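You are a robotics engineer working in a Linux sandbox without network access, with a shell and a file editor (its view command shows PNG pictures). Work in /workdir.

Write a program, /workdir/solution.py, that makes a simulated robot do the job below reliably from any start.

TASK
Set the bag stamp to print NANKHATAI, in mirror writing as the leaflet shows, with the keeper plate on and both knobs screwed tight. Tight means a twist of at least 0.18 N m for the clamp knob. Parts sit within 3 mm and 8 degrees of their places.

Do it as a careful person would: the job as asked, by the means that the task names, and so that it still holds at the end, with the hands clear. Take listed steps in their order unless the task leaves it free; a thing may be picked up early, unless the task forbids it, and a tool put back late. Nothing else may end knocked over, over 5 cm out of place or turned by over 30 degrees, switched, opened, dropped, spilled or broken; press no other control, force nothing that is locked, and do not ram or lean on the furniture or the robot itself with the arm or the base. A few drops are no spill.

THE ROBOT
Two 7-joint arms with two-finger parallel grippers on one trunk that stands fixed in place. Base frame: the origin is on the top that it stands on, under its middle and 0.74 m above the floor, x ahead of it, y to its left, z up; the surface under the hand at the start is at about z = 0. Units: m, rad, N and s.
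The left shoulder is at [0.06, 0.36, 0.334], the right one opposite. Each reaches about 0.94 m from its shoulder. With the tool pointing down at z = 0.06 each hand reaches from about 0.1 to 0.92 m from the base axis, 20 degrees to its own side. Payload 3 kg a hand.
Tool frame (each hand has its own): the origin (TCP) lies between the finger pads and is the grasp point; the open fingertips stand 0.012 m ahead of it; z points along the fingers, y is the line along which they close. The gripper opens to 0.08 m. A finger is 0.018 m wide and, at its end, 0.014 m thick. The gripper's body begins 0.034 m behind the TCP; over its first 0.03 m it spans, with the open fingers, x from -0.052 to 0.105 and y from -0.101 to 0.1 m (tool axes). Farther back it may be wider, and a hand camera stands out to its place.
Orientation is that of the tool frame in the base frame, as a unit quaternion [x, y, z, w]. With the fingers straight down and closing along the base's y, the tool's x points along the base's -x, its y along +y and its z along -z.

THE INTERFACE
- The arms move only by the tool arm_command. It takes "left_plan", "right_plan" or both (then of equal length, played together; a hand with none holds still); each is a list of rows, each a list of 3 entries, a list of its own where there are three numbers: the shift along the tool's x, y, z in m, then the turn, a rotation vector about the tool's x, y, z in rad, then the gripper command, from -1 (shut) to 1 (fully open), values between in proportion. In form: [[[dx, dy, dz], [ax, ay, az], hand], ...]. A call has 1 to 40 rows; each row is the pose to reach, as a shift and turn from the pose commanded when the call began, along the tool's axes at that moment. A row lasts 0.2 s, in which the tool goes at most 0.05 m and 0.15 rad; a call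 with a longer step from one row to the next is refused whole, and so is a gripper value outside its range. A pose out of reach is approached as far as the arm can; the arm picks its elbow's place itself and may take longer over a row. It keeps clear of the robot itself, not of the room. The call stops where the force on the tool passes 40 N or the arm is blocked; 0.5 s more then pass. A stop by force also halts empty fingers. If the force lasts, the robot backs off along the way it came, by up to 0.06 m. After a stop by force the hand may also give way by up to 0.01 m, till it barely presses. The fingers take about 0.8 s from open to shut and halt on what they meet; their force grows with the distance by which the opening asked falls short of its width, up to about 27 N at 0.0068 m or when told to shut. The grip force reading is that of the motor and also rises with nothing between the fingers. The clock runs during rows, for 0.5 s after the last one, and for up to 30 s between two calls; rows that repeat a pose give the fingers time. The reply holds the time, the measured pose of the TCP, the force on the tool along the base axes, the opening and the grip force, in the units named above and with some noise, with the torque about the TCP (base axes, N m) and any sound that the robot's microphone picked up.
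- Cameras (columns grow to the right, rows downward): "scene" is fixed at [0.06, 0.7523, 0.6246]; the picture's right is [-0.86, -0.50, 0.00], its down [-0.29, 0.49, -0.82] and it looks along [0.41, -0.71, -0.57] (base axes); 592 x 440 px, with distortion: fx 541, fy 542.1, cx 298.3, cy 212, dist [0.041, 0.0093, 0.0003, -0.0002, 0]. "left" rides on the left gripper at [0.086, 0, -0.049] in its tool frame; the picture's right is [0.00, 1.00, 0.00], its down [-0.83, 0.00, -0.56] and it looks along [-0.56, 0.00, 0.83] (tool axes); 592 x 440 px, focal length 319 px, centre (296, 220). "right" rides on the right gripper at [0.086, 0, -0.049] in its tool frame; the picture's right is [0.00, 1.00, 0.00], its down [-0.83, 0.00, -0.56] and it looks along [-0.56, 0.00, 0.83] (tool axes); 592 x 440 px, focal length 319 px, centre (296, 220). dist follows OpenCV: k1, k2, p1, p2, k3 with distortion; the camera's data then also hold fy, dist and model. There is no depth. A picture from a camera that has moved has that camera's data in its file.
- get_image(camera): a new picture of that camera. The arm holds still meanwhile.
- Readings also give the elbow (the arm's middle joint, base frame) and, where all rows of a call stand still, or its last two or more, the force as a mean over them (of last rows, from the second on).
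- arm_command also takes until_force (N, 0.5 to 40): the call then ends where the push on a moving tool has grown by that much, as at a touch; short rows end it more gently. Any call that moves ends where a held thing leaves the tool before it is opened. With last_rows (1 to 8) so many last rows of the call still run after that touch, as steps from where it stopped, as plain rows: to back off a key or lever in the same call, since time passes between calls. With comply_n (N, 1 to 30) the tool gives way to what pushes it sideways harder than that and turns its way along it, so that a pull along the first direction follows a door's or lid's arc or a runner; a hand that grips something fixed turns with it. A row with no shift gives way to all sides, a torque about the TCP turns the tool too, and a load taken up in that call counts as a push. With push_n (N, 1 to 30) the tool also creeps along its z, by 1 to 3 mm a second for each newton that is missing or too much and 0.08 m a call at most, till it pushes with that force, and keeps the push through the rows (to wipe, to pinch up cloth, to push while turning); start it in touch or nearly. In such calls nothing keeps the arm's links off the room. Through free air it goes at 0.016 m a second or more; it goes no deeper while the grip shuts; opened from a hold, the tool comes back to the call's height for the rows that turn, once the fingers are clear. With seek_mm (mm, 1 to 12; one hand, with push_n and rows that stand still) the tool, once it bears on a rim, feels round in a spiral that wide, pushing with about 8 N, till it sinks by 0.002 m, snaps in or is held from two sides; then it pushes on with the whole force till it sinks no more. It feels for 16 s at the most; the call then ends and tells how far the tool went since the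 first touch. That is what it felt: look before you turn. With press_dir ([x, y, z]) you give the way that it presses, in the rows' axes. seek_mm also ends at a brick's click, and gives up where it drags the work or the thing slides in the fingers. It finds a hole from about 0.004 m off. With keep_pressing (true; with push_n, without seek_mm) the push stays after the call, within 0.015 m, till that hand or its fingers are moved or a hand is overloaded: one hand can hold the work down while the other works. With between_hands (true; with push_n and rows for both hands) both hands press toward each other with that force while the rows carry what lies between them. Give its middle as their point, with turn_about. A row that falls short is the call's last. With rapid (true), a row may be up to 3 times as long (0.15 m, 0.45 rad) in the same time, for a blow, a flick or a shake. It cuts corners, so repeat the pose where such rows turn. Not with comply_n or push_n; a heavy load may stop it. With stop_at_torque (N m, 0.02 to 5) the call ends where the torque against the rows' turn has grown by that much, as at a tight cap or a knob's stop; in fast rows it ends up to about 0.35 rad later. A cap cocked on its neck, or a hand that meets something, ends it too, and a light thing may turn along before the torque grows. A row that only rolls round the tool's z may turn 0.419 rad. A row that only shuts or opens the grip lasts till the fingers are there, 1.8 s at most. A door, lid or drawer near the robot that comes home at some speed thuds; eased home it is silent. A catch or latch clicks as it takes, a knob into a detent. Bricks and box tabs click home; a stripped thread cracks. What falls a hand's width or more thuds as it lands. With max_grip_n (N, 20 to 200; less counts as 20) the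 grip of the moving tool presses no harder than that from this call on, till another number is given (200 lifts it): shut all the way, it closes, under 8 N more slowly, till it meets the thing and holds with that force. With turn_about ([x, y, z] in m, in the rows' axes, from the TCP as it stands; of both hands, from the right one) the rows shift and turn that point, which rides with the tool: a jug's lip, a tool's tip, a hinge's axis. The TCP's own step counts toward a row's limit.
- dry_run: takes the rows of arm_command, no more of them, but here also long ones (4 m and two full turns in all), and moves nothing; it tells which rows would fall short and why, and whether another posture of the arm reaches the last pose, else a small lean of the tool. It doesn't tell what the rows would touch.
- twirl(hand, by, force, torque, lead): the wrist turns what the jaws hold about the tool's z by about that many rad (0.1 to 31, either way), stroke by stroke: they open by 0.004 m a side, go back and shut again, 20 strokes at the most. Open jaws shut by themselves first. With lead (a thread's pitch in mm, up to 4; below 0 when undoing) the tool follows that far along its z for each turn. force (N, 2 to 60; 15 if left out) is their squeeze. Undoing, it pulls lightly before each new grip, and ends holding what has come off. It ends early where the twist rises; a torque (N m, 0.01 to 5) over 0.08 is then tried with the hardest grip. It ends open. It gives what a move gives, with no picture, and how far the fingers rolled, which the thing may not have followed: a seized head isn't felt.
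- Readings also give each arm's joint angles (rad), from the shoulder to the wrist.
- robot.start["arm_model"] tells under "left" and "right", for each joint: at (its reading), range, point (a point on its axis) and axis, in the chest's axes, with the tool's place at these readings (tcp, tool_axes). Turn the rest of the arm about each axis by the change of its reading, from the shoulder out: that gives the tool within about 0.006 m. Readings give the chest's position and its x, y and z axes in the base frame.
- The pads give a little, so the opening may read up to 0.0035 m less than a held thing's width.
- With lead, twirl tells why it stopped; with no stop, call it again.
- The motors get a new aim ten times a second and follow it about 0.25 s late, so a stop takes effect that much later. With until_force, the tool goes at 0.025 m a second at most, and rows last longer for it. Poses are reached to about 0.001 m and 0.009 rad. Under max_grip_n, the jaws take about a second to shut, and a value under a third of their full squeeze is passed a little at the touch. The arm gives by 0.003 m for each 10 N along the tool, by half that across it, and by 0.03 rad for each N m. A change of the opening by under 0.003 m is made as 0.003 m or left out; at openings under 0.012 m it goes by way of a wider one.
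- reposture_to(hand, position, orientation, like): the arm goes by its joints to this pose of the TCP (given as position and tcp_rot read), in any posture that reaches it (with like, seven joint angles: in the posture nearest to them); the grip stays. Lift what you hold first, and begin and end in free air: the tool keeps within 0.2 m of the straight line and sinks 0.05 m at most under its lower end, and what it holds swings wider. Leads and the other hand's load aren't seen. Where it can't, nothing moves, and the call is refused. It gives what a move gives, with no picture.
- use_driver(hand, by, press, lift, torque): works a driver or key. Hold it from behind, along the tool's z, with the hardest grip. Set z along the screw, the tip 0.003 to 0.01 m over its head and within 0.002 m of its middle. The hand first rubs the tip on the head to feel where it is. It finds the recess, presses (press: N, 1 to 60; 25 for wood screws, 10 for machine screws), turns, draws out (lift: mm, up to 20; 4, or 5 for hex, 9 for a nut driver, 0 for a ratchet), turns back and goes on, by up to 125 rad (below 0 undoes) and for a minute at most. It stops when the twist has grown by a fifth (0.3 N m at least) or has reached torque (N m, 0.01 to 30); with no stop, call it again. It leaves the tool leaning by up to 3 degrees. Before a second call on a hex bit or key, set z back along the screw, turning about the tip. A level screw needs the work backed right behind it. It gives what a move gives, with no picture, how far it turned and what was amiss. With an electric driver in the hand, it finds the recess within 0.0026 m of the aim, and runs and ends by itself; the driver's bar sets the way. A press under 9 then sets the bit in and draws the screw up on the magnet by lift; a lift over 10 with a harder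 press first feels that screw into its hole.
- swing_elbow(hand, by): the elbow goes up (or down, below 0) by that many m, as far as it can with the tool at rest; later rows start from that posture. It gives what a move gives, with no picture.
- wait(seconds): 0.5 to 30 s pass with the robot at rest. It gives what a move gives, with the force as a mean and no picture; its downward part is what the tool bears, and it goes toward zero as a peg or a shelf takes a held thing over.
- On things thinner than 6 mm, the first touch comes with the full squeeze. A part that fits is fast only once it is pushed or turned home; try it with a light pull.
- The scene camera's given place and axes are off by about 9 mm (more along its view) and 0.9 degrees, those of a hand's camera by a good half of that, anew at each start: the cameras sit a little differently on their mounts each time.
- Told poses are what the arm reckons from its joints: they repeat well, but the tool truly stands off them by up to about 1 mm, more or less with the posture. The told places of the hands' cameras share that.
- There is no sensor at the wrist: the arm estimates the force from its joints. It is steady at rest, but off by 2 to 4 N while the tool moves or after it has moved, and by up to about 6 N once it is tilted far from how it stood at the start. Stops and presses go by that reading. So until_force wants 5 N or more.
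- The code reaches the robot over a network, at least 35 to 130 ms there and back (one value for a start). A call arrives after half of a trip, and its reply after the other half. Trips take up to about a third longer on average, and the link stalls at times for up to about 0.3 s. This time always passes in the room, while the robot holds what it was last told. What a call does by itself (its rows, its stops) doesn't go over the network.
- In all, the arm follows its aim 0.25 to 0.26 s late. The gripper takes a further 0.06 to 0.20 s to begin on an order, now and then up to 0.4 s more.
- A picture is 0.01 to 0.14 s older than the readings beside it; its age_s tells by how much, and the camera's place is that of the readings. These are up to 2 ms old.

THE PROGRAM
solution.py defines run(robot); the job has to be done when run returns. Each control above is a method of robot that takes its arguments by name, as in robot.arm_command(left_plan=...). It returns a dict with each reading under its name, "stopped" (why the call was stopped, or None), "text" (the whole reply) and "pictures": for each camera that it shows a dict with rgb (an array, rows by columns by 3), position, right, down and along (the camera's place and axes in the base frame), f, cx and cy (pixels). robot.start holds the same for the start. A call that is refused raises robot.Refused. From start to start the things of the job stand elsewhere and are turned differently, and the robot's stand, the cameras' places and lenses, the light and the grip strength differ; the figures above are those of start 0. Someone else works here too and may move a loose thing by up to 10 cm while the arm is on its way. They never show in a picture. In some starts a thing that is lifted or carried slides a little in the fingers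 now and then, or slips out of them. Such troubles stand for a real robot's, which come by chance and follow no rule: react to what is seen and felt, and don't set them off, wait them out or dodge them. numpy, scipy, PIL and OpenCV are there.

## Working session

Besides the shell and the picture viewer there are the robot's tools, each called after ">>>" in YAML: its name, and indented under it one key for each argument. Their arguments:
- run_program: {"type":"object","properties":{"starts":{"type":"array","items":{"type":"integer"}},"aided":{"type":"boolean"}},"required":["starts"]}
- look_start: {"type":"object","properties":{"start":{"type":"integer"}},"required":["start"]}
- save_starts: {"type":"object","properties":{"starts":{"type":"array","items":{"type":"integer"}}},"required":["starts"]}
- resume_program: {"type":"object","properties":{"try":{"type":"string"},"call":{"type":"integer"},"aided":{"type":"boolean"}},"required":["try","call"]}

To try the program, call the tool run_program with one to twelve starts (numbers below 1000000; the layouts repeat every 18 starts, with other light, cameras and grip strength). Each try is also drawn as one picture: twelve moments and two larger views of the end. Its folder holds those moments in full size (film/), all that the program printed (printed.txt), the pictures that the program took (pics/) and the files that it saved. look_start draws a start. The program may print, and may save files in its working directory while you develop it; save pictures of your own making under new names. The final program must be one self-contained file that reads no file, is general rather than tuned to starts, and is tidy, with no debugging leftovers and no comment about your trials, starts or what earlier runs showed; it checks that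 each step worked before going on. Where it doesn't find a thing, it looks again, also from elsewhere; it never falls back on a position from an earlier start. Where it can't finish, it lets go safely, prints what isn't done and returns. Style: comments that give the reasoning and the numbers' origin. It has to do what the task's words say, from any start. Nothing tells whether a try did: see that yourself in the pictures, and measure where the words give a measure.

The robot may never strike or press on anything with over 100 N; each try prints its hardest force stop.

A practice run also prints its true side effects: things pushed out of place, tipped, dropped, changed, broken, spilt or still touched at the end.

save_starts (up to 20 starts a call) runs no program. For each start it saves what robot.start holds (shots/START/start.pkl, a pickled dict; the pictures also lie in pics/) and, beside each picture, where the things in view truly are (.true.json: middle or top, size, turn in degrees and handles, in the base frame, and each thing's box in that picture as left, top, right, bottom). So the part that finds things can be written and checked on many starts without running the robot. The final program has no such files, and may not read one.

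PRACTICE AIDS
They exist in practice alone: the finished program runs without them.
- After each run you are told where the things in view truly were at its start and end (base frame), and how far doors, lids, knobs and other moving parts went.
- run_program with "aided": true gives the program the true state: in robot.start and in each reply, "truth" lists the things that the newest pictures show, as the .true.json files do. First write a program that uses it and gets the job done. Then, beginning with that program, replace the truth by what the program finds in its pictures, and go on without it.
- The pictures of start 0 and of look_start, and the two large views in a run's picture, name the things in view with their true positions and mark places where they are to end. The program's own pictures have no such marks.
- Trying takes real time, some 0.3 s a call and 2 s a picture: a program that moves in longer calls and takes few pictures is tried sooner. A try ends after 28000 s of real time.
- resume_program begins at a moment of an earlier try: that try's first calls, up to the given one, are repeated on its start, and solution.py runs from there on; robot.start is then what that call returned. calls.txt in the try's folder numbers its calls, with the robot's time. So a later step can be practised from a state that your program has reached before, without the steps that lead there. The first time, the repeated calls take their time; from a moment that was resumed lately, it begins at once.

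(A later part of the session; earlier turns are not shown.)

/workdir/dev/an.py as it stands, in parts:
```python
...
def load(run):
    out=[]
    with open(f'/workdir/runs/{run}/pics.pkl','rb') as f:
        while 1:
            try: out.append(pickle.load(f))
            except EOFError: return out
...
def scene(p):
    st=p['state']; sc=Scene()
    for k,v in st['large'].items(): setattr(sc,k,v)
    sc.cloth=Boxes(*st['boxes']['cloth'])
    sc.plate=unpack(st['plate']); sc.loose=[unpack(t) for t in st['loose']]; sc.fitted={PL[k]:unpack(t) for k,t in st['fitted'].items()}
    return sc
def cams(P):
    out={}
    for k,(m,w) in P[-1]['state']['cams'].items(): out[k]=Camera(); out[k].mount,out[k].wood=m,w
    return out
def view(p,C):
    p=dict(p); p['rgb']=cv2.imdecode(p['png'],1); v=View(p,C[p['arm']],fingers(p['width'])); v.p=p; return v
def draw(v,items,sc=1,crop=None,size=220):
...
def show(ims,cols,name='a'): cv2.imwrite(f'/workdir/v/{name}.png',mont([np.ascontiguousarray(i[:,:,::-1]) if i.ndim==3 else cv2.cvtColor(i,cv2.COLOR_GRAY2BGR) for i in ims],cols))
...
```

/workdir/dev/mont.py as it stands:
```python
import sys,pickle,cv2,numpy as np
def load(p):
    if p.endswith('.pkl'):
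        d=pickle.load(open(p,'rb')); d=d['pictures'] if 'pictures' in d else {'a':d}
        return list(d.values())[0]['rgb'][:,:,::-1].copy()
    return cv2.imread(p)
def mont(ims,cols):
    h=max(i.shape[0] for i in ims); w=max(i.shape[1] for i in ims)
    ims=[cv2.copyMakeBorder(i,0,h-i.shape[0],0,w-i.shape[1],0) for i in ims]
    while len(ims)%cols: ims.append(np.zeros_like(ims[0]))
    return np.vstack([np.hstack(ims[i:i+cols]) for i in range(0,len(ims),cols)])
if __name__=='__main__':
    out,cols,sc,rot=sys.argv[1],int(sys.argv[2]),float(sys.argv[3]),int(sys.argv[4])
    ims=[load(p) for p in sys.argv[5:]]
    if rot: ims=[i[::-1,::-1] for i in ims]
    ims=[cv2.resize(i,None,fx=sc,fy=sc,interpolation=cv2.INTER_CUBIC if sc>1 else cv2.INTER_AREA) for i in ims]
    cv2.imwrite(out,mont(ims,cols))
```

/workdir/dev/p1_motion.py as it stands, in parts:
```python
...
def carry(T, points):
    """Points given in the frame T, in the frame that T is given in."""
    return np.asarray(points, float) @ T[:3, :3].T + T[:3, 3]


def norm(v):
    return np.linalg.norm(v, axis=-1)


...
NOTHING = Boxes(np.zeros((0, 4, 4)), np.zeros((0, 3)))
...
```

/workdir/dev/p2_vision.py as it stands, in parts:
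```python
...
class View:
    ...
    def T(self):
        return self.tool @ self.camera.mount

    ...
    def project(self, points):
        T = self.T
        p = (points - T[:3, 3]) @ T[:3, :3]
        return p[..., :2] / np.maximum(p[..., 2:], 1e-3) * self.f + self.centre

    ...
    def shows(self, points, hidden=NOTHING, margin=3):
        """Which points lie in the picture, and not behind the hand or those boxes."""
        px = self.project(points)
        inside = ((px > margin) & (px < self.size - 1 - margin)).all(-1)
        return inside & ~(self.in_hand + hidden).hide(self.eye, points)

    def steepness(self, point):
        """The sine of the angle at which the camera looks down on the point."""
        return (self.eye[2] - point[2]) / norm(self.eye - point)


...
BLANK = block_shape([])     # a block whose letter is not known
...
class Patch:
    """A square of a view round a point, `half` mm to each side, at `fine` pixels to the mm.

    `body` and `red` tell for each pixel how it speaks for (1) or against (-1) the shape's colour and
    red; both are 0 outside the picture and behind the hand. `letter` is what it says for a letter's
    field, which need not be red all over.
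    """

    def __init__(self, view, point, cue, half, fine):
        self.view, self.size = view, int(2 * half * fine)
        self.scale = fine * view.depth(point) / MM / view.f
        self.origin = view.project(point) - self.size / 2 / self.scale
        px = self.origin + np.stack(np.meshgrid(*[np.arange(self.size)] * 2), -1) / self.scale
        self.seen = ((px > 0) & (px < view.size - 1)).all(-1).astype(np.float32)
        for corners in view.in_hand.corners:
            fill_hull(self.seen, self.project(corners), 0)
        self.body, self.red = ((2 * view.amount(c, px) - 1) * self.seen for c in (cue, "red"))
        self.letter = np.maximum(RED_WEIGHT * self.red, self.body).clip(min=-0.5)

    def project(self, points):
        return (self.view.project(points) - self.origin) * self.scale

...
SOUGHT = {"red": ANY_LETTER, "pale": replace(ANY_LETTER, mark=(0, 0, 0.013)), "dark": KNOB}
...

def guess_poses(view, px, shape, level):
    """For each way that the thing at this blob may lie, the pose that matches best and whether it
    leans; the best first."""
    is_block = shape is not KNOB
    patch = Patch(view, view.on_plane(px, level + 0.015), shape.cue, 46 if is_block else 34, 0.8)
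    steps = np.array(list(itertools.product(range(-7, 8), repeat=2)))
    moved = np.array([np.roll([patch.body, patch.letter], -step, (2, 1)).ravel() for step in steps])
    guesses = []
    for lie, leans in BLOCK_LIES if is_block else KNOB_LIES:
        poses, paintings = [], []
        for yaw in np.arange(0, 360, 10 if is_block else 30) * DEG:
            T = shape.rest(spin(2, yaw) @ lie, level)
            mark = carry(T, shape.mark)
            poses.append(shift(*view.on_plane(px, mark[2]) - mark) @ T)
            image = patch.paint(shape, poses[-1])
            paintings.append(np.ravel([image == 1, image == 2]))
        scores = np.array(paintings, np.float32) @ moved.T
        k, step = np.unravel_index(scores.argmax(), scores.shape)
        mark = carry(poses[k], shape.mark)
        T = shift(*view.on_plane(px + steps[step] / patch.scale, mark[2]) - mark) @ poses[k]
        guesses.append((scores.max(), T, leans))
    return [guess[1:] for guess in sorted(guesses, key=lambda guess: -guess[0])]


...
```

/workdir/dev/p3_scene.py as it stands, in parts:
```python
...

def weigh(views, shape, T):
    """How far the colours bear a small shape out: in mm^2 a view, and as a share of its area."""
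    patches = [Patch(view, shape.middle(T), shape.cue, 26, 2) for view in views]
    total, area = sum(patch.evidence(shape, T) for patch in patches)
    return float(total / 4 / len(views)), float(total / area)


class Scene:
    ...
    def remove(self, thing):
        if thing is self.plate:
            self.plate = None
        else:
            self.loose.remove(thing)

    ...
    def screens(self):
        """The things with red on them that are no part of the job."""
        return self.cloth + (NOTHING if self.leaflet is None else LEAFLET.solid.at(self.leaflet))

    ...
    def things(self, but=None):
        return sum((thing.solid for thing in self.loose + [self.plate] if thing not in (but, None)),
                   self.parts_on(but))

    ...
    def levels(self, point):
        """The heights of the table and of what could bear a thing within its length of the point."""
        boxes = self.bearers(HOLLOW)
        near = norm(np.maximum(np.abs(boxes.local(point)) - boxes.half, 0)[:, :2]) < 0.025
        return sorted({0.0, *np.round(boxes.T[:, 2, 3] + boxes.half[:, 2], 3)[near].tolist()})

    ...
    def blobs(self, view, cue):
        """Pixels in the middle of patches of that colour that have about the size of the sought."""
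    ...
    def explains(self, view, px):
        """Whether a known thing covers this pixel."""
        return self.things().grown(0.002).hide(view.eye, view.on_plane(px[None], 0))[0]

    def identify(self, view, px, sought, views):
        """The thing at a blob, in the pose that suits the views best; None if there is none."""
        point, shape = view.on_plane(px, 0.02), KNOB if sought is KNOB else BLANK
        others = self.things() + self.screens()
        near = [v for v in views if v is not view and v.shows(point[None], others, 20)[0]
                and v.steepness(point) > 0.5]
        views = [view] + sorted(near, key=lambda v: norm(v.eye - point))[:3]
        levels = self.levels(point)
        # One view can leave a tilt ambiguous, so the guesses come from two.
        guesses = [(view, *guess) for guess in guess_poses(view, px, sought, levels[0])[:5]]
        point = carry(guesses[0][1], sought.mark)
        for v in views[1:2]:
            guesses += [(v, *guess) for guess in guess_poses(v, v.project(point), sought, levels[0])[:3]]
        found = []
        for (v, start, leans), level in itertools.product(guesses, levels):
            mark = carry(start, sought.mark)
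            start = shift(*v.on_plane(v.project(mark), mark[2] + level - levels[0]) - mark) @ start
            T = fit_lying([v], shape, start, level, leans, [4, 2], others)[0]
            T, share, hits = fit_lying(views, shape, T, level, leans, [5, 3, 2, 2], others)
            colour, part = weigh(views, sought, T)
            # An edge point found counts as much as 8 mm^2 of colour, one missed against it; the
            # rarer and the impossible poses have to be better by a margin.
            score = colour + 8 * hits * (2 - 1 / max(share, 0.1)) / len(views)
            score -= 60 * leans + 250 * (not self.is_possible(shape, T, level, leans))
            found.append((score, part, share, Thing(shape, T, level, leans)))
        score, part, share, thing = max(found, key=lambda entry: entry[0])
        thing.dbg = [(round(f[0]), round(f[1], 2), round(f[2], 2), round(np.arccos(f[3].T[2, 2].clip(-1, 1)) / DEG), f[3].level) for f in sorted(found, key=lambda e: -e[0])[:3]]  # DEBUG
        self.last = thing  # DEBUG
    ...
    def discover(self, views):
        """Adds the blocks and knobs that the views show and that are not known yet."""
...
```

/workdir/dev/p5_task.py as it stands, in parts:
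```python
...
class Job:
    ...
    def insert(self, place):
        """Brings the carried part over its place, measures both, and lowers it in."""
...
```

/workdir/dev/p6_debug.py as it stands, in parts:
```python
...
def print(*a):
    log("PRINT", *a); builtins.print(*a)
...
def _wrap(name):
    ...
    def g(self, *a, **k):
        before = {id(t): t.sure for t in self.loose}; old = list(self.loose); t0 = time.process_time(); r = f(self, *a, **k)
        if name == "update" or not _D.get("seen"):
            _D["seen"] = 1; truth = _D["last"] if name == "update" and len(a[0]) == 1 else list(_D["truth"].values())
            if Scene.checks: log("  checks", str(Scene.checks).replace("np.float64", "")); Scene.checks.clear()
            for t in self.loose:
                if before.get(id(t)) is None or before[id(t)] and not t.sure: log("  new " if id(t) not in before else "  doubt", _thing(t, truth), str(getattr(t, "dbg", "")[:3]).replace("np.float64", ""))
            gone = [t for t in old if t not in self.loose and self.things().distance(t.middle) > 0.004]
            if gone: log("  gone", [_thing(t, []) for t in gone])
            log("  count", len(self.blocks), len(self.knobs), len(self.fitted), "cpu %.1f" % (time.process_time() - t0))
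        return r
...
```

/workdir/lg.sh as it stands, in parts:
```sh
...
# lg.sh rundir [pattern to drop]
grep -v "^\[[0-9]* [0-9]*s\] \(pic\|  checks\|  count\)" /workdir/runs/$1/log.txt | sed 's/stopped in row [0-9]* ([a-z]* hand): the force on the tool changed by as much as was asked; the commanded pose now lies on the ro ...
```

```bash
cd /workdir; grep -n "" runs/025_start25/log.txt | sed -n '1,400p' | awk -F'[][ ]' '{print}' | grep -v "checks" | sed 's/\[([0-9-]*, [0-9.-]*, [0-9.]*, [0-9]*), (.*$//' | cut -c1-170 | sed -n '25,60p;120,215p'
```

```text
25:[61 87s]   new  block@[349. 327.  13.] t0?  
26:[61 87s]   new  block@[412. 215.  21.] t0?  
27:[61 87s]   new  block@[251.  92.  21.] t0?  
28:[61 87s]   new  block@[220. 258.  13.] t0?  
29:[61 87s]   new  block@[420. 102.  21.] t0?  
30:[61 87s]   new  knob@[ 379. -257.   14.] t0?  
31:[61 87s]   new  knob@[ 392. -409.   14.] t0?  
32:[61 87s]   count 9 2 0 cpu 10.4
33:[64 104s] pic 17 look left
34:[67 108s] pic 18 look left
36:[67 108s]   new  block T@[420. 102.  21.] t0  
37:[67 108s]   new  block@[470. 149.   7.] t90  
38:[67 108s]   new  block A@[340. 184.  21.] t0  
39:[67 108s]   new  block I@[452. 250.  21.] t0?  
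40:[67 108s]   count 11 2 0 cpu 1.7
41:[70 114s] pic 19 look left
42:[73 119s] pic 20 look left
44:[73 119s]   new  block E@[269. 172.  21.] t0  
45:[73 119s]   new  block A@[323. 133.  21.] t0  
46:[73 119s]   new  block N@[251.  92.  21.] t0  
47:[73 119s]   new  block H@[351. 220.  21.] t0  
48:[73 119s]   new  block L@[411. 214.  21.] t0  
49:[73 119s]   gone ['block@[349. 327.  13.] t0? ']
50:[73 119s]   count 10 2 0 cpu 2.6
51:[76 128s] pic 21 look left
52:[80 135s] pic 22 look left
54:[80 135s]   new  block A@[220. 259.  13.] t0  
55:[80 135s]   count 10 2 0 cpu 0.5
56:[84 142s] pic 23 look left
57:[88 148s] pic 24 look left
59:[88 148s]   new  block I@[452. 249.  21.] t0  
60:[88 148s]   count 10 2 0 cpu 1.3
61:[92 158s] pic 25 look right
62:[95 164s] pic 26 look right
63:[95 164s]   new  knob@[ 378. -257.   14.] t0  
64:[95 164s]   new  knob@[ 392. -409.   14.] t3L  
133:[208 330s] pic 43 release left
134:[208 330s] holder 0.86 216 [0.66 0.06 0.04] -0.09112013752669654
136:[208 330s]   count 8 2 2 cpu 0.0
137:[208 330s] letter 3 (N) is on
138:[212 336s] pic 44 look left
139:[212 336s]   new  block@[353. 324.  13.] t0?  
140:[212 336s]   count 8 2 3 cpu 0.2
141:[212 336s] PRINT nothing can be taken for letter 4 (K)
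142:[216 341s] pic 45 look right
143:[219 346s] pic 46 look right
144:[219 346s] find holder 1.0 [-0.   -0.01  0.12] -0.15194590894242518
145:[222 351s] pic 47 look right
146:[225 355s] pic 48 look right
147:[225 355s]   new  knob@[ 379. -258.   14.] t3L  
148:[225 355s]   count 8 2 3 cpu 0.3
149:[228 359s] pic 49 look right
150:[231 366s] pic 50 look right
152:[231 366s]   new  knob@[ 391. -409.   14.] t0  
153:[231 366s]   count 8 2 3 cpu 0.3
154:[235 375s] pic 51 look left
155:[238 379s] pic 52 look left
157:[238 379s]   new  block T@[420. 102.  21.] t0  
158:[238 379s]   gone ['block@[353. 324.  13.] t0? ']
159:[238 379s]   count 7 2 3 cpu 0.6
160:[241 384s] pic 53 look left
161:[244 390s] pic 54 look left
163:[244 390s]   new  block H@[351. 220.  21.] t0  
164:[244 390s]   new  block I@[452. 250.  21.] t0  
165:[244 390s]   new  block L@[411. 215.  21.] t0  
166:[244 390s]   new  block A@[341. 184.  21.] t0  
167:[244 390s]   count 7 2 3 cpu 2.6
168:[247 399s] pic 55 look left
169:[250 405s] pic 56 look left
171:[250 405s]   new  block E@[269. 173.  21.] t0  
172:[250 405s]   count 7 2 3 cpu 0.6
173:[253 411s] pic 57 look left
174:[253 411s] route 1 False 2
175:[258 423s] pic 58 look left
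177:[258 423s]   new  block A@[219. 258.  13.] t0  
178:[258 423s]   count 7 2 3 cpu 0.5
179:[263 433s] pic 59 look left
180:[263 433s]   new  block@[353. 324.  13.] t0?  
181:[263 433s]   count 8 2 3 cpu 0.2
182:[263 433s] PRINT nothing can be taken for letter 4 (K)
183:[267 438s] pic 60 look right
184:[270 444s] pic 61 look right
185:[270 444s] find holder 1.0 [ 0.13  0.12 -0.08] 0.00683154483577296
186:[273 448s] pic 62 look right
187:[276 455s] pic 63 look right
189:[276 455s]   new  knob@[ 379. -258.   15.] t5L  
190:[276 455s]   count 8 2 3 cpu 0.7
191:[279 462s] pic 64 look right
192:[282 466s] pic 65 look right
194:[282 466s]   new  knob@[ 393. -409.   14.] t0  
195:[282 466s]   gone ['knob@[ 379. -258.   15.] t5L ']
196:[282 466s]   count 8 1 3 cpu 0.3
197:[286 473s] pic 66 look left
198:[289 479s] pic 67 look left
200:[289 479s]   new  block T@[420. 102.  21.] t0  
201:[289 479s]   new  block L@[411. 214.  21.] t0  
202:[289 479s]   new  block I@[452. 249.  21.] t0  
203:[289 479s]   count 8 1 3 cpu 1.6
204:[292 486s] pic 68 look left
205:[295 492s] pic 69 look left
207:[295 492s]   new  block A@[341. 184.  21.] t0  
208:[295 492s]   new  block E@[269. 172.  21.] t0  
209:[295 492s]   new  block H@[352. 220.  21.] t0  
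210:[295 492s]   count 8 1 3 cpu 2.2
211:[298 501s] pic 70 look left
212:[300 507s] clock 23:37:29 cpu 58 rss 249
213:[301 507s] pic 71 look left
215:[301 507s]   new  block K@[349. 328.  13.] t0  
216:[301 507s]   count 8 1 3 cpu 0.5
217:[305 515s] pic 72 look left
218:[308 520s] pic 73 look left
220:[308 520s]   new  block A@[219. 259.  13.] t0  
221:[308 520s]   count 8 1 3 cpu 0.5
222:[308 520s] take block K [0.35 0.33 0.01] left c2.4 w19/29 tilt 0 roll -0 at [-4.  0. 26.] low 14.0
223:[313 525s] pic 74 take left
225:[313 525s]   count 8 1 3 cpu 0.0
226:[316 531s] lower None above 0.4 [-0.8 -1.3  1.5]
227:[318 534s] REFUSED reposture_to it found no way there; nothing moved
228:[325 542s] pic 75 insert left
229:[325 542s] held block K 0.94 48 [ 0.01 -0.31 -0.07] [ 0.17 -0.02 -0.03]
230:[325 542s] holder 0.84 188 [-0.23 -0.3   0.03] 0.23919706893311907
231:[328 548s] lower None above 1.2 [-0.9  0.3  4.2]
232:[332 552s] pic 76 release left
233:[332 552s] holder 0.84 243 [ 0.09  0.   -0.16] -0.05524979794599483
235:[332 552s]   count 8 1 3 cpu 0.0
236:[332 552s] letter 4 (K) is on
237:[332 552s] take block H [0.35 0.22 0.02] left c1.7 w19/29 tilt 0 roll -0 at [ 4. -0. 26.] low 22.0
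238:[337 557s] pic 77 take left
240:[337 557s]   count 7 1 4 cpu 0.0
241:[340 562s] lower None above -0.3 [-0.8 -1.1  3.2]
242:[346 568s] pic 78 insert left
243:[346 568s] held block H 1.0 59 [-0.13 -0.39 -0.81] [-0.01  0.02  0.07]
```

```bash
cd /workdir; export OMP_NUM_THREADS=1; python3 dev/an.py 025_start25 '[19,20,51,52,64,65]' 3 1; grep -n checks runs/025_start25/log.txt | sed -n '1,4p' | cut -c1-300; sed -n '43p;156p;193p' runs/025_start25/log.txt | cut -c1-300
```

```text
35:[67 108s]   checks [('block', 0.8, 66, 0.68, (1.4)), ('block', 0.83, 78, 0.55, (0.8)), ('block', 0.93, 55, 0.64, (0.7)), ('block', 0.93, 82, 0.78, (0.6))]
43:[73 119s]   checks [('block', 0.83, 53, -0.56, (0.4)), ('block', 0.76, 66, -0.08, (0.5)), ('block A', 0.89, 76, 1.18, (0.7))]
53:[80 135s]   checks [('block E', 0.89, 100, 1.32, (0.7))]
58:[88 148s]   checks [('block', 0.69, 74, 0.88, (0.5)), ('block A', 0.76, 61, 1.05, (0.7)), ('block E', 0.83, 98, 0.74, (0.7)), ('block A', 0.89, 102, 0.98, (0.5)), ('block H', 0.97, 113, 1.12, (0.6)), ('block L', 0.89, 80, 1.12, (0.5))]
[73 119s]   checks [('block', 0.83, 53, -0.56, (0.4)), ('block', 0.76, 66, -0.08, (0.5)), ('block A', 0.89, 76, 1.18, (0.7))]
[238 379s]   checks [('block A', 0.89, 98, 1.18, (0.7)), ('block H', 0.86, 79, 1.08, (2.0)), ('block L', 0.93, 79, 0.33, (1.6)), ('block', 0.66, 42, -0.63, (3.0))]
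[282 466s]   checks [('knob', 0.67, 43, -0.57, (0.2))]
```

View /workdir/v/a.png

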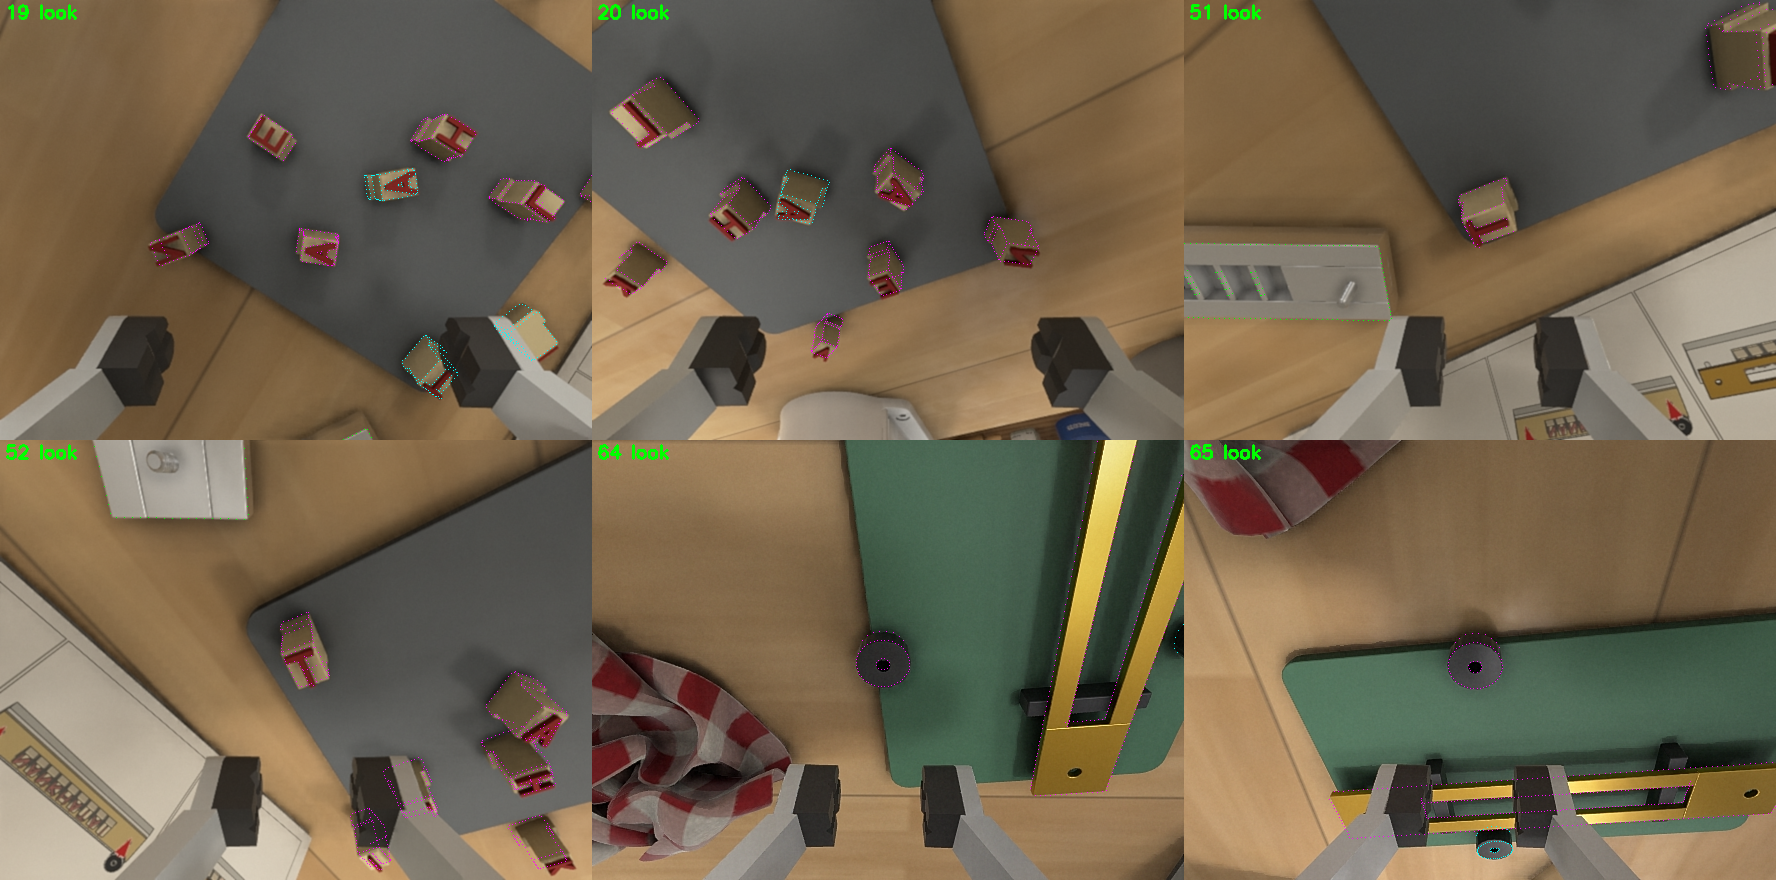

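```bash
cd /workdir; export OMP_NUM_THREADS=1; grep -n "" runs/025_start32/log.txt | sed 's/\[([0-9-]*, [0-9.-]*, [0-9.]*, [0-9]*), (.*$//' | cut -c1-200 | awk '/letter 2 \(A\) is on/{f=1} f{print; n++} n>60{exit}'; grep -n "^18[5-8]\|^21[0-3]" runs/025_start32/calls.txt | cut -c1-400
```

```text
116:[178 287s] letter 2 (A) is on
117:[178 287s] take block [0.22 0.29 0.01] left c12.0 w19/29 tilt -9 roll -0 at [-12.   0.  20.] low 5.7
118:[184 297s] pic 38 take left
119:[184 297s]   checks [('block', 0.95, 61, 0.87, (1.7))]
120:[184 297s]   count 8 2 2 cpu 0.0
121:[187 301s] lower stopped in row 4 (left hand): the force on the tool changed by as much as was asked; the commanded pose now lies on the row's line, as far along as the tool got above 17.0 [ 0.4 -
122:[187 301s] PRINT the hand met something over the block
123:[193 312s] pic 39 look right
124:[196 318s] pic 40 look right
125:[196 318s] find holder 1.0 [ 0.54 -1.17 -0.02] -0.1456124637171565
126:[200 327s] pic 41 look left
127:[200 327s] clock 23:34:06 cpu 30 rss 249
128:[204 333s] pic 42 look left
129:[204 333s]   checks [('block K', 0.93, 108, 1.2, (0.5)), ('block E', 0.93, 86, 1.36, (1.2))]
130:[204 333s]   new  block@[219. 296.   7.] t90  
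131:[204 333s]   count 8 2 2 cpu 1.5
132:[204 333s] take block [0.22 0.3  0.01] left c13.4 w19/29 tilt -3 roll -0 at [-10.   0.  22.] low 4.5
133:[209 338s] pic 43 take left
134:[209 338s]   checks [('block', 0.91, 58, 0.88, (0.5))]
135:[209 338s]   count 8 2 2 cpu 0.0
136:[212 342s] lower stopped in row 3 (left hand): the force on the tool changed by as much as was asked; the commanded pose now lies on the row's line, as far along as the tool got above 19.7 [ 1.  -
137:[212 342s] PRINT the hand met something over the block
138:[218 352s] pic 44 look right
139:[221 359s] pic 45 look right
140:[221 359s] find holder 1.0 [ 0.04 -0.17 -0.06] -0.011136321026551679
141:[226 371s] pic 46 look left
142:[226 371s] route 0 True 2
143:[234 389s] pic 47 look left
144:[234 389s]   checks [('block L', 0.85, 50, 1.04, (1.1)), ('block E', 0.83, 70, 1.34, (1.2))]
145:[234 389s]   new  block@[214. 327.  12.] t98  
146:[234 389s]   new  block@[220. 297.   7.] t90  
147:[234 389s]   count 9 2 2 cpu 0.8
148:[234 389s] PRINT nothing can be taken for letter 3 (N)
149:[239 402s] pic 48 look right
150:[242 408s] pic 49 look right
151:[242 408s] find holder 1.0 [ 0.01  0.12 -0.04] 0.024798321168481803
152:[247 419s] pic 50 look left
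153:[250 426s] pic 51 look left
154:[250 426s]   checks [('block K', 0.78, 69, 1.04, (0.2)), ('block L', 0.76, 70, 0.99, (1.6))]
155:[250 426s]   new  block A@[291.  64.  13.] t0  
156:[250 426s]   new  block I@[318. 169.  21.] t0  
157:[250 426s]   new  block H@[370. 173.  21.] t0  
158:[250 426s]   count 9 2 2 cpu 1.5
159:[253 434s] pic 52 look left
160:[256 441s] pic 53 look left
161:[256 441s]   checks [('block', 0.77, 69, -0.11, (2.8)), ('block', 0.74, 74, 0.62, (2.4)), ('block A', 0.9, 60, 1.25, (1.4)), ('block I', 0.81, 59, 1.05, (0.8)), ('block H', 0.87, 81, 1.11, (0.4))]
162:[256 441s]   new  block E@[264. 208.  21.] t0  
163:[256 441s]   new  block K@[233. 155.  21.] t0  
164:[256 441s]   count 9 2 2 cpu 1.1
165:[259 450s] pic 54 look left
166:[262 458s] REFUSED reposture_to it found no way there; nothing moved
167:[263 460s] REFUSED reposture_to it found no way there; nothing moved
168:[264 462s] REFUSED reposture_to it found no way there; nothing moved
169:[264 462s] PRINT the right arm refuses reposture_to: it found no way there; nothing moved
170:[268 471s] pic 55 look right
171:[268 471s]   checks [('block I', 0.87, 54, 1.03, (0.6)), ('block E', 0.83, 83, 1.11, (0.5)), ('block K', 0.94, 109, 1.08, (2.1))]
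172:[268 471s]   new  block@[214. 327.  12.] t98  
173:[268 471s]   new  block@[219. 296.   7.] t90  
174:[268 471s]   count 9 2 2 cpu 0.8
175:[268 471s] route 1 False 1
176:[274 483s] pic 56 look left
185:185 298.0 s arm_command
186:186 299.6 s arm_command
187:187 301.1 s arm_command
188:188 302.5 s arm_command
210:210 339.0 s arm_command
211:211 340.6 s arm_command
212:212 341.8 s arm_command
213:213 343.2 s arm_command
```

```bash
cd /workdir; export OMP_NUM_THREADS=1; python3 dev/an.py 025_start32 '[38,41,42,43,46,47]' 3 1; grep -n "new  block" runs/025_start32/log.txt | head -24 | cut -c1-120
```

```text
20:[58 91s]   new  block@[263. 209.  21.] t0?  [(810, 0.92, 0.77, 68), (810, 0.92, 0.66, 0, 0.008), (805, 0.92, 0.65, 0,
21:[58 91s]   new  block@[371. 174.  21.] t0?  [(794, 0.94, 0.78, 68), (794, 0.94, 0.63, 0, 0.008), (762, 0.95, 0.65, 2,
22:[58 91s]   new  block@[232. 157.  21.] t0?  [(849, 1.08, 0.74, 51), (849, 1.08, 0.7, 0, 0.008), (842, 1.08, 0.69, 0, 
23:[58 91s]   new  block@[286.  91.   7.] t90?  [(655, 0.84, 0.66, 38), (655, 0.84, 0.49, 90, 0.0), (621, 0.84, 0.45, 90
24:[58 91s]   new  block@[368.  81.   9.] t99L?  [(906, 0.89, 0.76, 74), (906, 0.89, 0.69, 99, 0.0), (876, 0.88, 0.7, 76
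25:[58 91s]   new  block@[413. 230.  21.] t0?  [(757, 0.85, 0.71, 66), (757, 0.85, 0.6, 0, 0.008), (756, 0.85, 0.6, 0, 0
26:[58 91s]   new  block@[428. 152.  21.] t0?  [(792, 0.75, 0.87, 81), (792, 0.75, 0.69, 0, 0.008), (676, 0.72, 0.65, 5,
27:[58 91s]   new  block@[221. 296.   7.] t90?  [(859, 0.78, 0.69, 60), (859, 0.78, 0.66, 90, 0.0), (389, 0.73, 0.57, 61
28:[58 91s]   new  block@[447. 325.  13.] t0?  [(584, 0.42, 0.7, 67), (584, 0.42, 0.71, 0, 0.0), (551, 0.43, 0.69, 0, 0.
29:[58 91s]   new  block@[319. 169.  21.] t0?  [(701, 0.87, 0.92, 58), (701, 0.87, 0.64, 0, 0.008), (673, 0.83, 0.64, 0,
36:[64 110s]   new  block A@[429. 152.  21.] t0  [(896, 1.06, 0.88, 72), (896, 1.06, 0.69, 0, 0.008), (889, 1.06, 0.69, 
37:[64 110s]   new  block@[369.  81.   7.] t90  [(889, 0.94, 0.85, 58), (889, 0.94, 0.76, 90, 0.0), (881, 0.94, 0.75, 90
38:[64 110s]   new  block H@[371. 174.  21.] t0  [(947, 1.15, 0.95, 85), (947, 1.15, 0.64, 0, 0.008), (945, 1.15, 0.64, 
39:[64 110s]   new  block I@[318. 169.  21.] t0  [(812, 0.96, 0.88, 71), (812, 0.96, 0.66, 0, 0.008), (812, 0.96, 0.66, 
40:[64 110s]   new  block@[286.  91.   7.] t90  [(755, 0.6, 0.71, 83), (755, 0.6, 0.66, 90, 0.0), (204, 0.59, 0.53, 83, 
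41:[64 110s]   new  block K@[233. 155.  21.] t0  [(1054, 1.15, 0.89, 77), (1054, 1.15, 0.71, 0, 0.008), (1054, 1.15, 0.7
46:[70 123s]   new  block L@[412. 230.  21.] t0  [(964, 1.09, 0.89, 76), (964, 1.09, 0.91, 0, 0.008), (956, 1.09, 0.9, 0
47:[70 123s]   new  block T@[446. 325.  13.] t0  [(738, 0.52, 0.85, 70), (738, 0.52, 0.84, 0, 0.0), (738, 0.52, 0.84, 0,
52:[76 134s]   new  block E@[264. 207.  21.] t0  [(893, 1.12, 0.86, 77), (893, 1.12, 0.81, 0, 0.008), (884, 1.11, 0.8, 0
53:[76 134s]   new  block@[220. 296.   7.] t90  [(611, 0.58, 0.72, 77), (611, 0.58, 0.59, 90, 0.0), (563, 0.58, 0.56, 90
130:[204 333s]   new  block@[219. 296.   7.] t90  [(1030, 0.85, 0.86, 91), (1030, 0.85, 0.85, 90, 0.0), (1013, 0.85, 0.8
145:[234 389s]   new  block@[214. 327.  12.] t98  [(623, 0.79, 0.75, 67), (623, 0.79, 0.57, 98, 0.0), (557, 0.78, 0.52, 
146:[234 389s]   new  block@[220. 297.   7.] t90  [(857, 0.97, 0.76, 64), (857, 0.97, 0.6, 90, 0.0), (412, 0.83, 0.4, 59
155:[250 426s]   new  block A@[291.  64.  13.] t0  [(627, 0.8, 0.75, 46), (627, 0.8, 0.73, 0, 0.0), (627, 0.8, 0.73, 0, 
```

View /workdir/v/a.png

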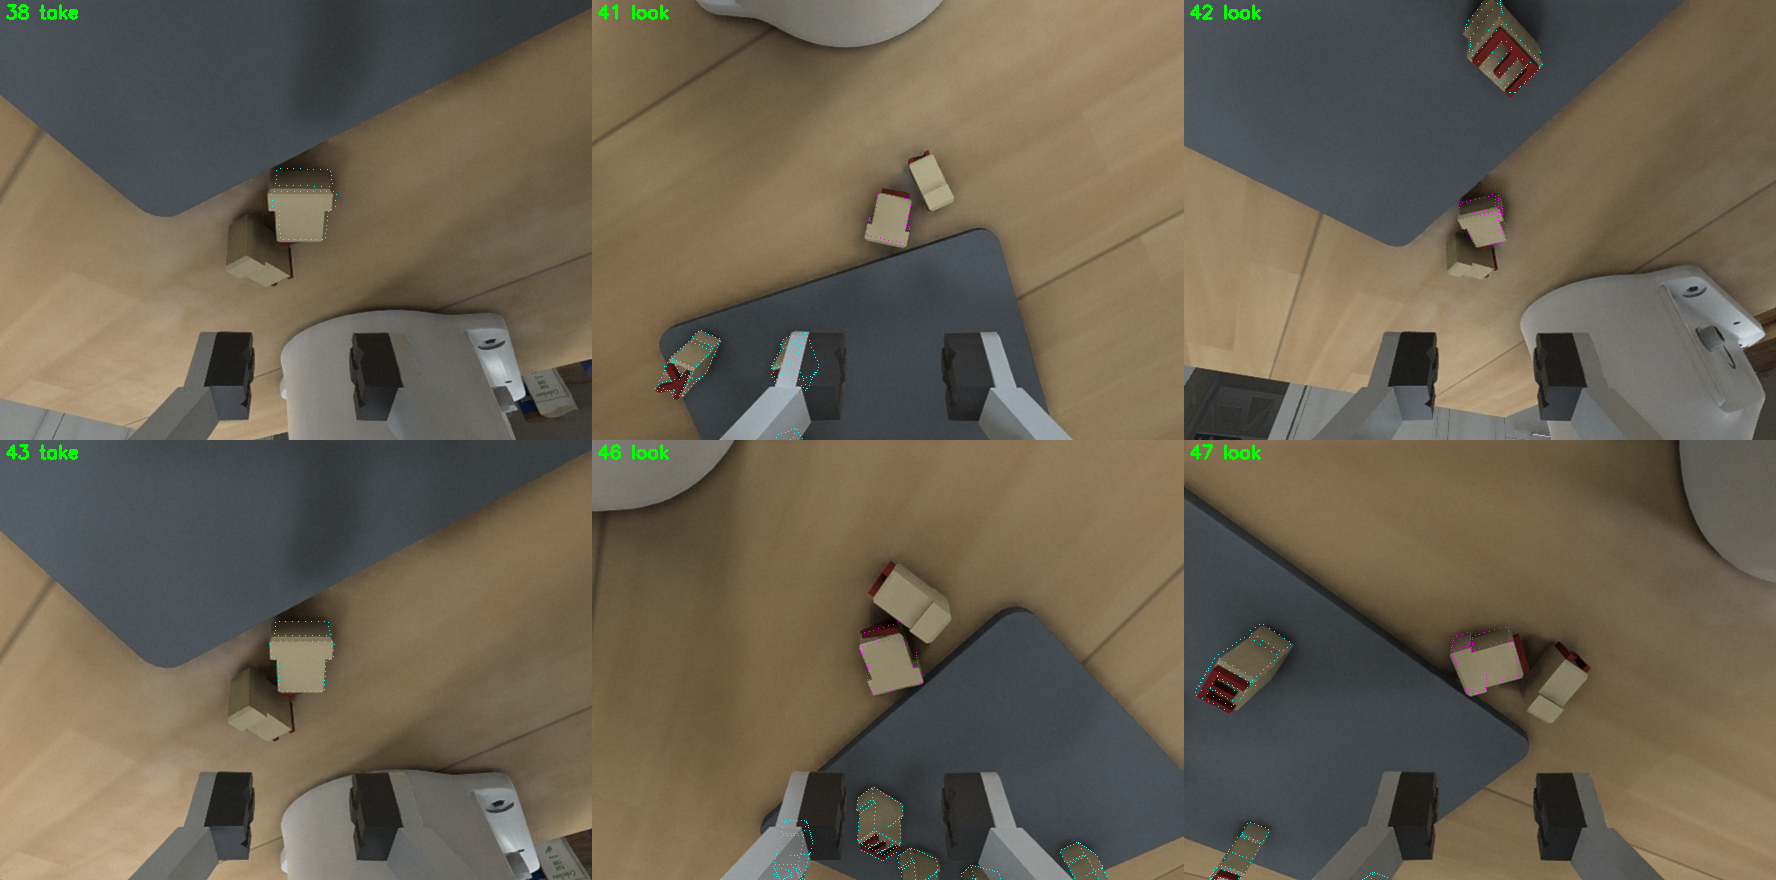

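```bash
cd /workdir; export OMP_NUM_THREADS=1; grep -n "pic 2[0-9] " runs/025_start32/log.txt | head; cat > dev/t46.py <<'E'
import sys; sys.path.insert(0,'/workdir/dev')
from an import *
P=load('025_start32'); C=cams(P)
for idx in ([21,22],[41,42],[38]):
    vs=[view(P[i],C) for i in idx]; sc=scene(P[idx[-1]+1]); Scene.rejected.clear()
    n=len(sc.loose)
    for v in vs:
        for cue in ('red','pale'):
            print(idx,cue,[((pt*1e3).round(0)[:2].tolist(), bool(sc.explains(v,px))) for px,pt in sc.blobs(v,cue) if norm(pt[:2]-[.214,.327])<.04])
    sc.discover(vs); print(len(sc.loose)-n, [(c,(p*1e3).round(0),d) for c,p,d in Scene.rejected])
E
python3 dev/t46.py
```

```text
49:[73 129s] pic 20 look left
50:[76 134s] pic 21 look left
55:[81 144s] pic 22 look right
56:[84 150s] pic 23 look right
61:[91 164s] pic 24 take left
65:[98 174s] pic 25 put_down left
69:[103 182s] pic 26 put_down left
72:[109 192s] pic 27 release left
76:[116 202s] pic 28 take left
80:[123 211s] pic 29 put_down left
[21, 22] red []
[21, 22] pale []
[21, 22] red []
[21, 22] pale []
0 [('dark', array([ 276., -293.,   20.]), (-130, -0.17, 0.53, 37))]
[41, 42] red [([197.0, 332.0], False), ([196.0, 323.0], False), ([207.0, 307.0], True)]
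[41, 42] pale [([207.0, 326.0], False), ([220.0, 296.0], True)]
[41, 42] red []
[41, 42] pale []
0 [('red', array([196., 323.,  20.]), (145, 0.55, 0.38, 30)), ('red', array([197., 332.,  20.]), (183, 0.65, 0.36, 25)), ('pale', array([207., 326.,  20.]), (183, 0.51, 0.45, 33))]
[38] red [([216.0, 307.0], True)]
[38] pale [([225.0, 291.0], True)]
0 []
```

```bash
cd /workdir; export OMP_NUM_THREADS=1; cat > dev/t46.py <<'E'
import sys; sys.path.insert(0,'/workdir/dev')
from an import *
P=load('025_start32'); C=cams(P); ims=[]
for idx in ([20,21],[41,42]):
    vs=[view(P[i],C) for i in idx]; sc=scene(P[idx[-1]+1]); Scene.rejected.clear()
    for v in vs:
        for cue in ('red','pale'):
            for px,pt in sc.blobs(v,cue):
                if norm(pt[:2]-[.214,.327])<.04 and not sc.explains(v,px):
                    th=sc.identify(v,px,SOUGHT[cue],vs); print(idx,cue,pt*1e3,th,sc.last.dbg)
                    g=guess_poses(v,px,SOUGHT[cue],0)
                    ims.append(draw(v,[(BLANK,g[0][0],(255,0,255))],3,crop=pt,size=110))
                    for w in vs: ims.append(draw(w,[(BLANK,sc.last.T)],3,crop=pt,size=110))
show(ims,6)
E
python3 dev/t46.py | sed 's/np.float64//g'
```

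```text
[20, 21] red [198.13 318.81  20.  ] None [(260, 0.57, 0.43, 21), (260, 0.57, 0.39, 18, 0.0), (181, 0.44, 0.32, 0, 0.0), (123, 0.34, 0.41, 35, 0.0)]
[20, 21] pale [206.43 326.67  20.  ] None [(134, 0.34, 0.38, 18), (134, 0.34, 0.38, 73, 0.0), (116, 0.33, 0.4, 22, 0.0), (107, 0.29, 0.39, 90, 0.0)]
[41, 42] red [196.63 331.53  20.  ] None [(183, 0.65, 0.36, 25), (183, 0.65, 0.35, 20, 0.0), (175, 0.32, 0.43, 90, 0.0), (128, 0.61, 0.36, 60, 0.0)]
[41, 42] red [195.95 323.14  20.  ] None [(145, 0.55, 0.38, 30), (145, 0.55, 0.39, 28, 0.0), (141, 0.63, 0.31, 21, 0.0), (132, 0.34, 0.38, 90, 0.0)]
[41, 42] pale [206.84 325.65  20.  ] None [(183, 0.51, 0.45, 33), (183, 0.51, 0.38, 118, 0.0), (170, 0.49, 0.37, 120, 0.0), (141, 0.55, 0.33, 98, 0.0)]
```

View /workdir/v/a.png

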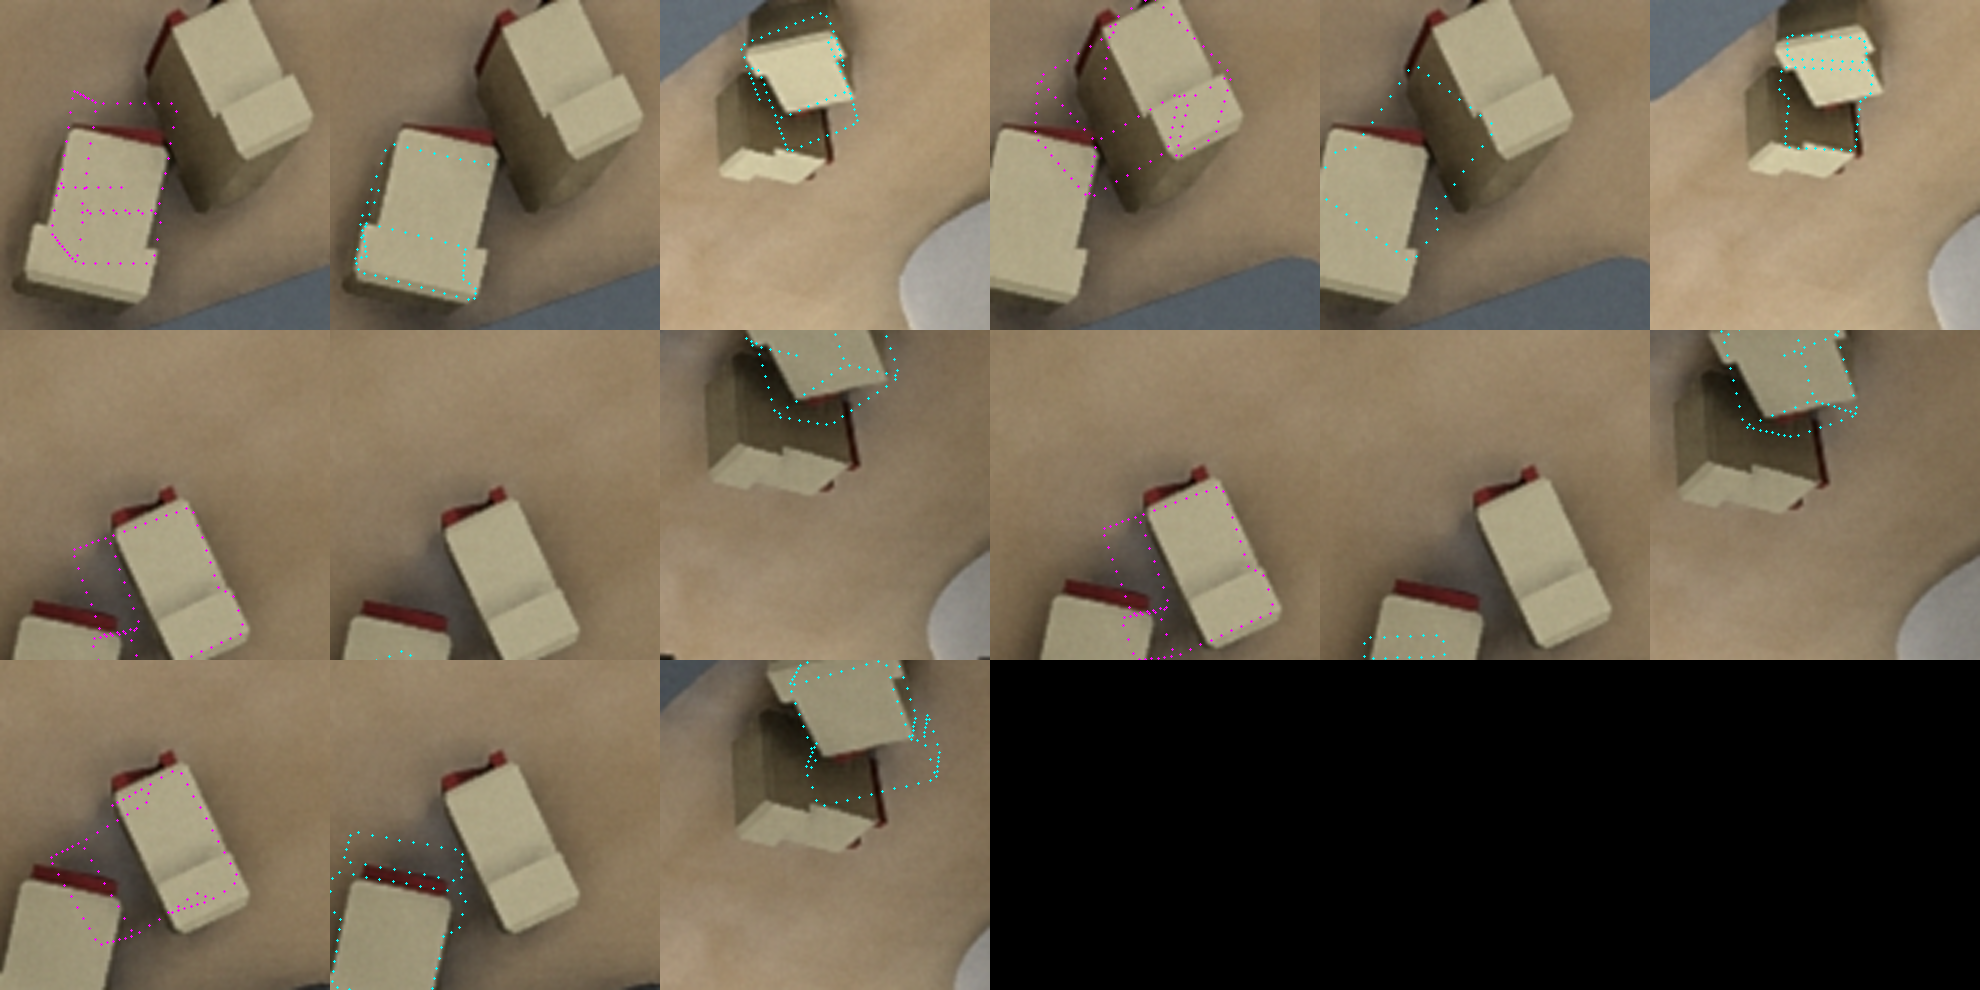

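```bash
cd /workdir; export OMP_NUM_THREADS=1; cp dev/p2_vision.py dev/p2_vision.bak; cp dev/p3_scene.py dev/p3_scene.bak
cat > dev/t47.py <<'E'
# regression: take each sure thing out of the scene and rediscover it from look pairs / take pictures
import sys; sys.path.insert(0,'/workdir/dev')
from an import *
res=[]
for run in sys.argv[2:]:
    P=load(run); C=cams(P)
    first=next(i for i,p in enumerate(P) if p['label']=='take')
    ref=[t for t in scene(P[first]).loose if t.sure]
    sets=[[i,i+1] for i in range(17,first-1,2)]+[[i] for i,p in enumerate(P) if p['label']=='take'][:4]
    for idx in sets:
        vs=[view(P[i],C) for i in idx]
        base=scene(P[first] if len(idx)==2 else P[idx[0]+1] if P[idx[0]+1]['state']['carried'] is None else P[idx[0]])
        for k,th in enumerate(base.loose):
            if not th.sure or not any(v.shows(carry(th.T,th.shape.corners),base.things(th)).mean()>.9 and norm(v.eye-th.middle)<.3 and v.steepness(th.middle)>.55 for v in vs): continue
            if min(norm(o.middle-th.middle) for o in base.loose if o is not th)>.06: continue
            base.loose.remove(th); n=len(base.loose); base.discover(vs); new=base.loose[n:]; del base.loose[n:]; base.loose.insert(k,th)
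            ok=[t for t in new if norm(t.middle-th.middle)<.006 and t.T[:3,2]@th.T[:3,2]>.9]
            bad=[t for t in new if t not in ok and norm(t.middle-th.middle)<.04]
            res.append((run,idx,str(th),len(ok),len(bad)))
            if not ok or bad: print(res[-1],(th.middle*1e3).round(0),flush=True)
print(len(res),'found',sum(r[3]>0 for r in res),'bad',sum(r[4] for r in res))
E
R="025_start19 025_start23 025_start25 025_start27 025_start28 025_start29 025_start31 025_start32 025_start34 022_start3 022_start6 022_start12 022_start15"
time python3 dev/t47.py x $R 2>&1 | tail -40
```

```text
('025_start28', [34], 'block A', 0, 0) [430. 275.  21.]
('025_start28', [49], 'block I', 0, 0) [214. 252.  13.]
('025_start29', [19, 20], 'block K', 0, 0) [367. 284.  21.]
('025_start29', [32], 'block L', 0, 0) [406. 385.  21.]
('022_start3', [27], 'block', 0, 0) [460. 239.   7.]
('022_start15', [32], 'block I', 0, 0) [327. 268.  21.]
210 found 204 bad 0
real	1m19.345s
user	1m19.280s
sys	0m0.404s
```

```bash
cd /workdir; export OMP_NUM_THREADS=1; python3 - <<'E'
import sys; sys.path.insert(0,'/workdir/dev'); from sub import *
sub(2,'''    red; both are 0 outside the picture and behind the hand. `letter` is what it says for a letter's
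    field, which need not be red all over.
    """

    def __init__(self, view, point, cue, half, fine):''','''    red; both are 0 outside the picture, behind the hand and on the `known` things. `letter` is what
    it says for a letter's field, which need not be red all over.
    """

    def __init__(self, view, point, cue, half, fine, known=NOTHING):''')
sub(2,"for corners in view.in_hand.corners:","for corners in (view.in_hand + known.near(point, 0.06)).corners:")
sub(2,"def guess_poses(view, px, shape, level):","def guess_poses(view, px, shape, level, known):")
sub(2,"46 if is_block else 34, 0.8)","46 if is_block else 34, 0.8, known)")
sub(3,"def weigh(views, shape, T):","def weigh(views, shape, T, known=NOTHING):")
sub(3,"shape.cue, 26, 2) for view in views]","shape.cue, 26, 2, known) for view in views]")
sub(3,'''        others = self.things() + self.screens()
        near = [v''','''        others, known = self.things() + self.screens(), sum((thing.solid for thing in self.loose), NOTHING)
        near = [v''')
sub(3,"guess_poses(view, px, sought, levels[0])[:5]","guess_poses(view, px, sought, levels[0], known)[:5]")
sub(3,"guess_poses(v, v.project(point), sought, levels[0])[:3]","guess_poses(v, v.project(point), sought, levels[0], known)[:3]")
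sub(3,"colour, part = weigh(views, sought, T)","colour, part = weigh(views, sought, T, known)")
E
sed -i 's/guess_poses(v,px,SOUGHT\[cue\],0)/guess_poses(v,px,SOUGHT[cue],0,sc.things())/' dev/t46.py
python3 dev/t46.py | sed 's/np.float64//g'
R="025_start19 025_start23 025_start25 025_start27 025_start28 025_start29 025_start31 025_start32 025_start34 022_start3 022_start6 022_start12 022_start15"
time python3 dev/t47.py x $R 2>&1 | tail -40
```

```text
[20, 21] red [198.13 318.81  20.  ] None [(19, 0.12, 0.48, 35), (19, 0.12, 0.49, 91, 0.0), (-14, 0.26, 0.32, 120, 0.0), (-79, 0.08, 0.44, 70, 0.0)]
[20, 21] pale [206.43 326.67  20.  ] None [(-53, 0.26, 0.42, 14), (-53, 0.26, 0.26, 119, 0.0), (-112, 0.26, 0.26, 63, 0.0), (-140, 0.13, 0.37, 60, 0.0)]
[41, 42] red [196.63 331.53  20.  ] None [(116, 0.28, 0.44, 38), (116, 0.28, 0.43, 90, 0.0), (72, 0.31, 0.41, 63, 0.0), (57, 0.3, 0.44, 96, 0.0)]
[41, 42] red [195.95 323.14  20.  ] None [(68, 0.31, 0.42, 41), (68, 0.31, 0.44, 95, 0.0), (55, 0.31, 0.4, 63, 0.0), (53, 0.25, 0.39, 90, 0.0)]
[41, 42] pale [206.84 325.65  20.  ] None [(92, 0.28, 0.42, 35), (92, 0.28, 0.4, 90, 0.0), (48, 0.31, 0.39, 63, 0.0), (-4, 0.33, 0.37, 105, 0.0)]
('025_start28', [34], 'block A', 0, 0) [430. 275.  21.]
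('025_start28', [49], 'block I', 0, 0) [214. 252.  13.]
('025_start29', [19, 20], 'block K', 0, 0) [367. 284.  21.]
('025_start29', [32], 'block L', 0, 0) [406. 385.  21.]
('022_start15', [32], 'block I', 0, 0) [327. 268.  21.]
210 found 205 bad 0
real	1m35.363s
user	1m32.954s
sys	0m0.603s
```

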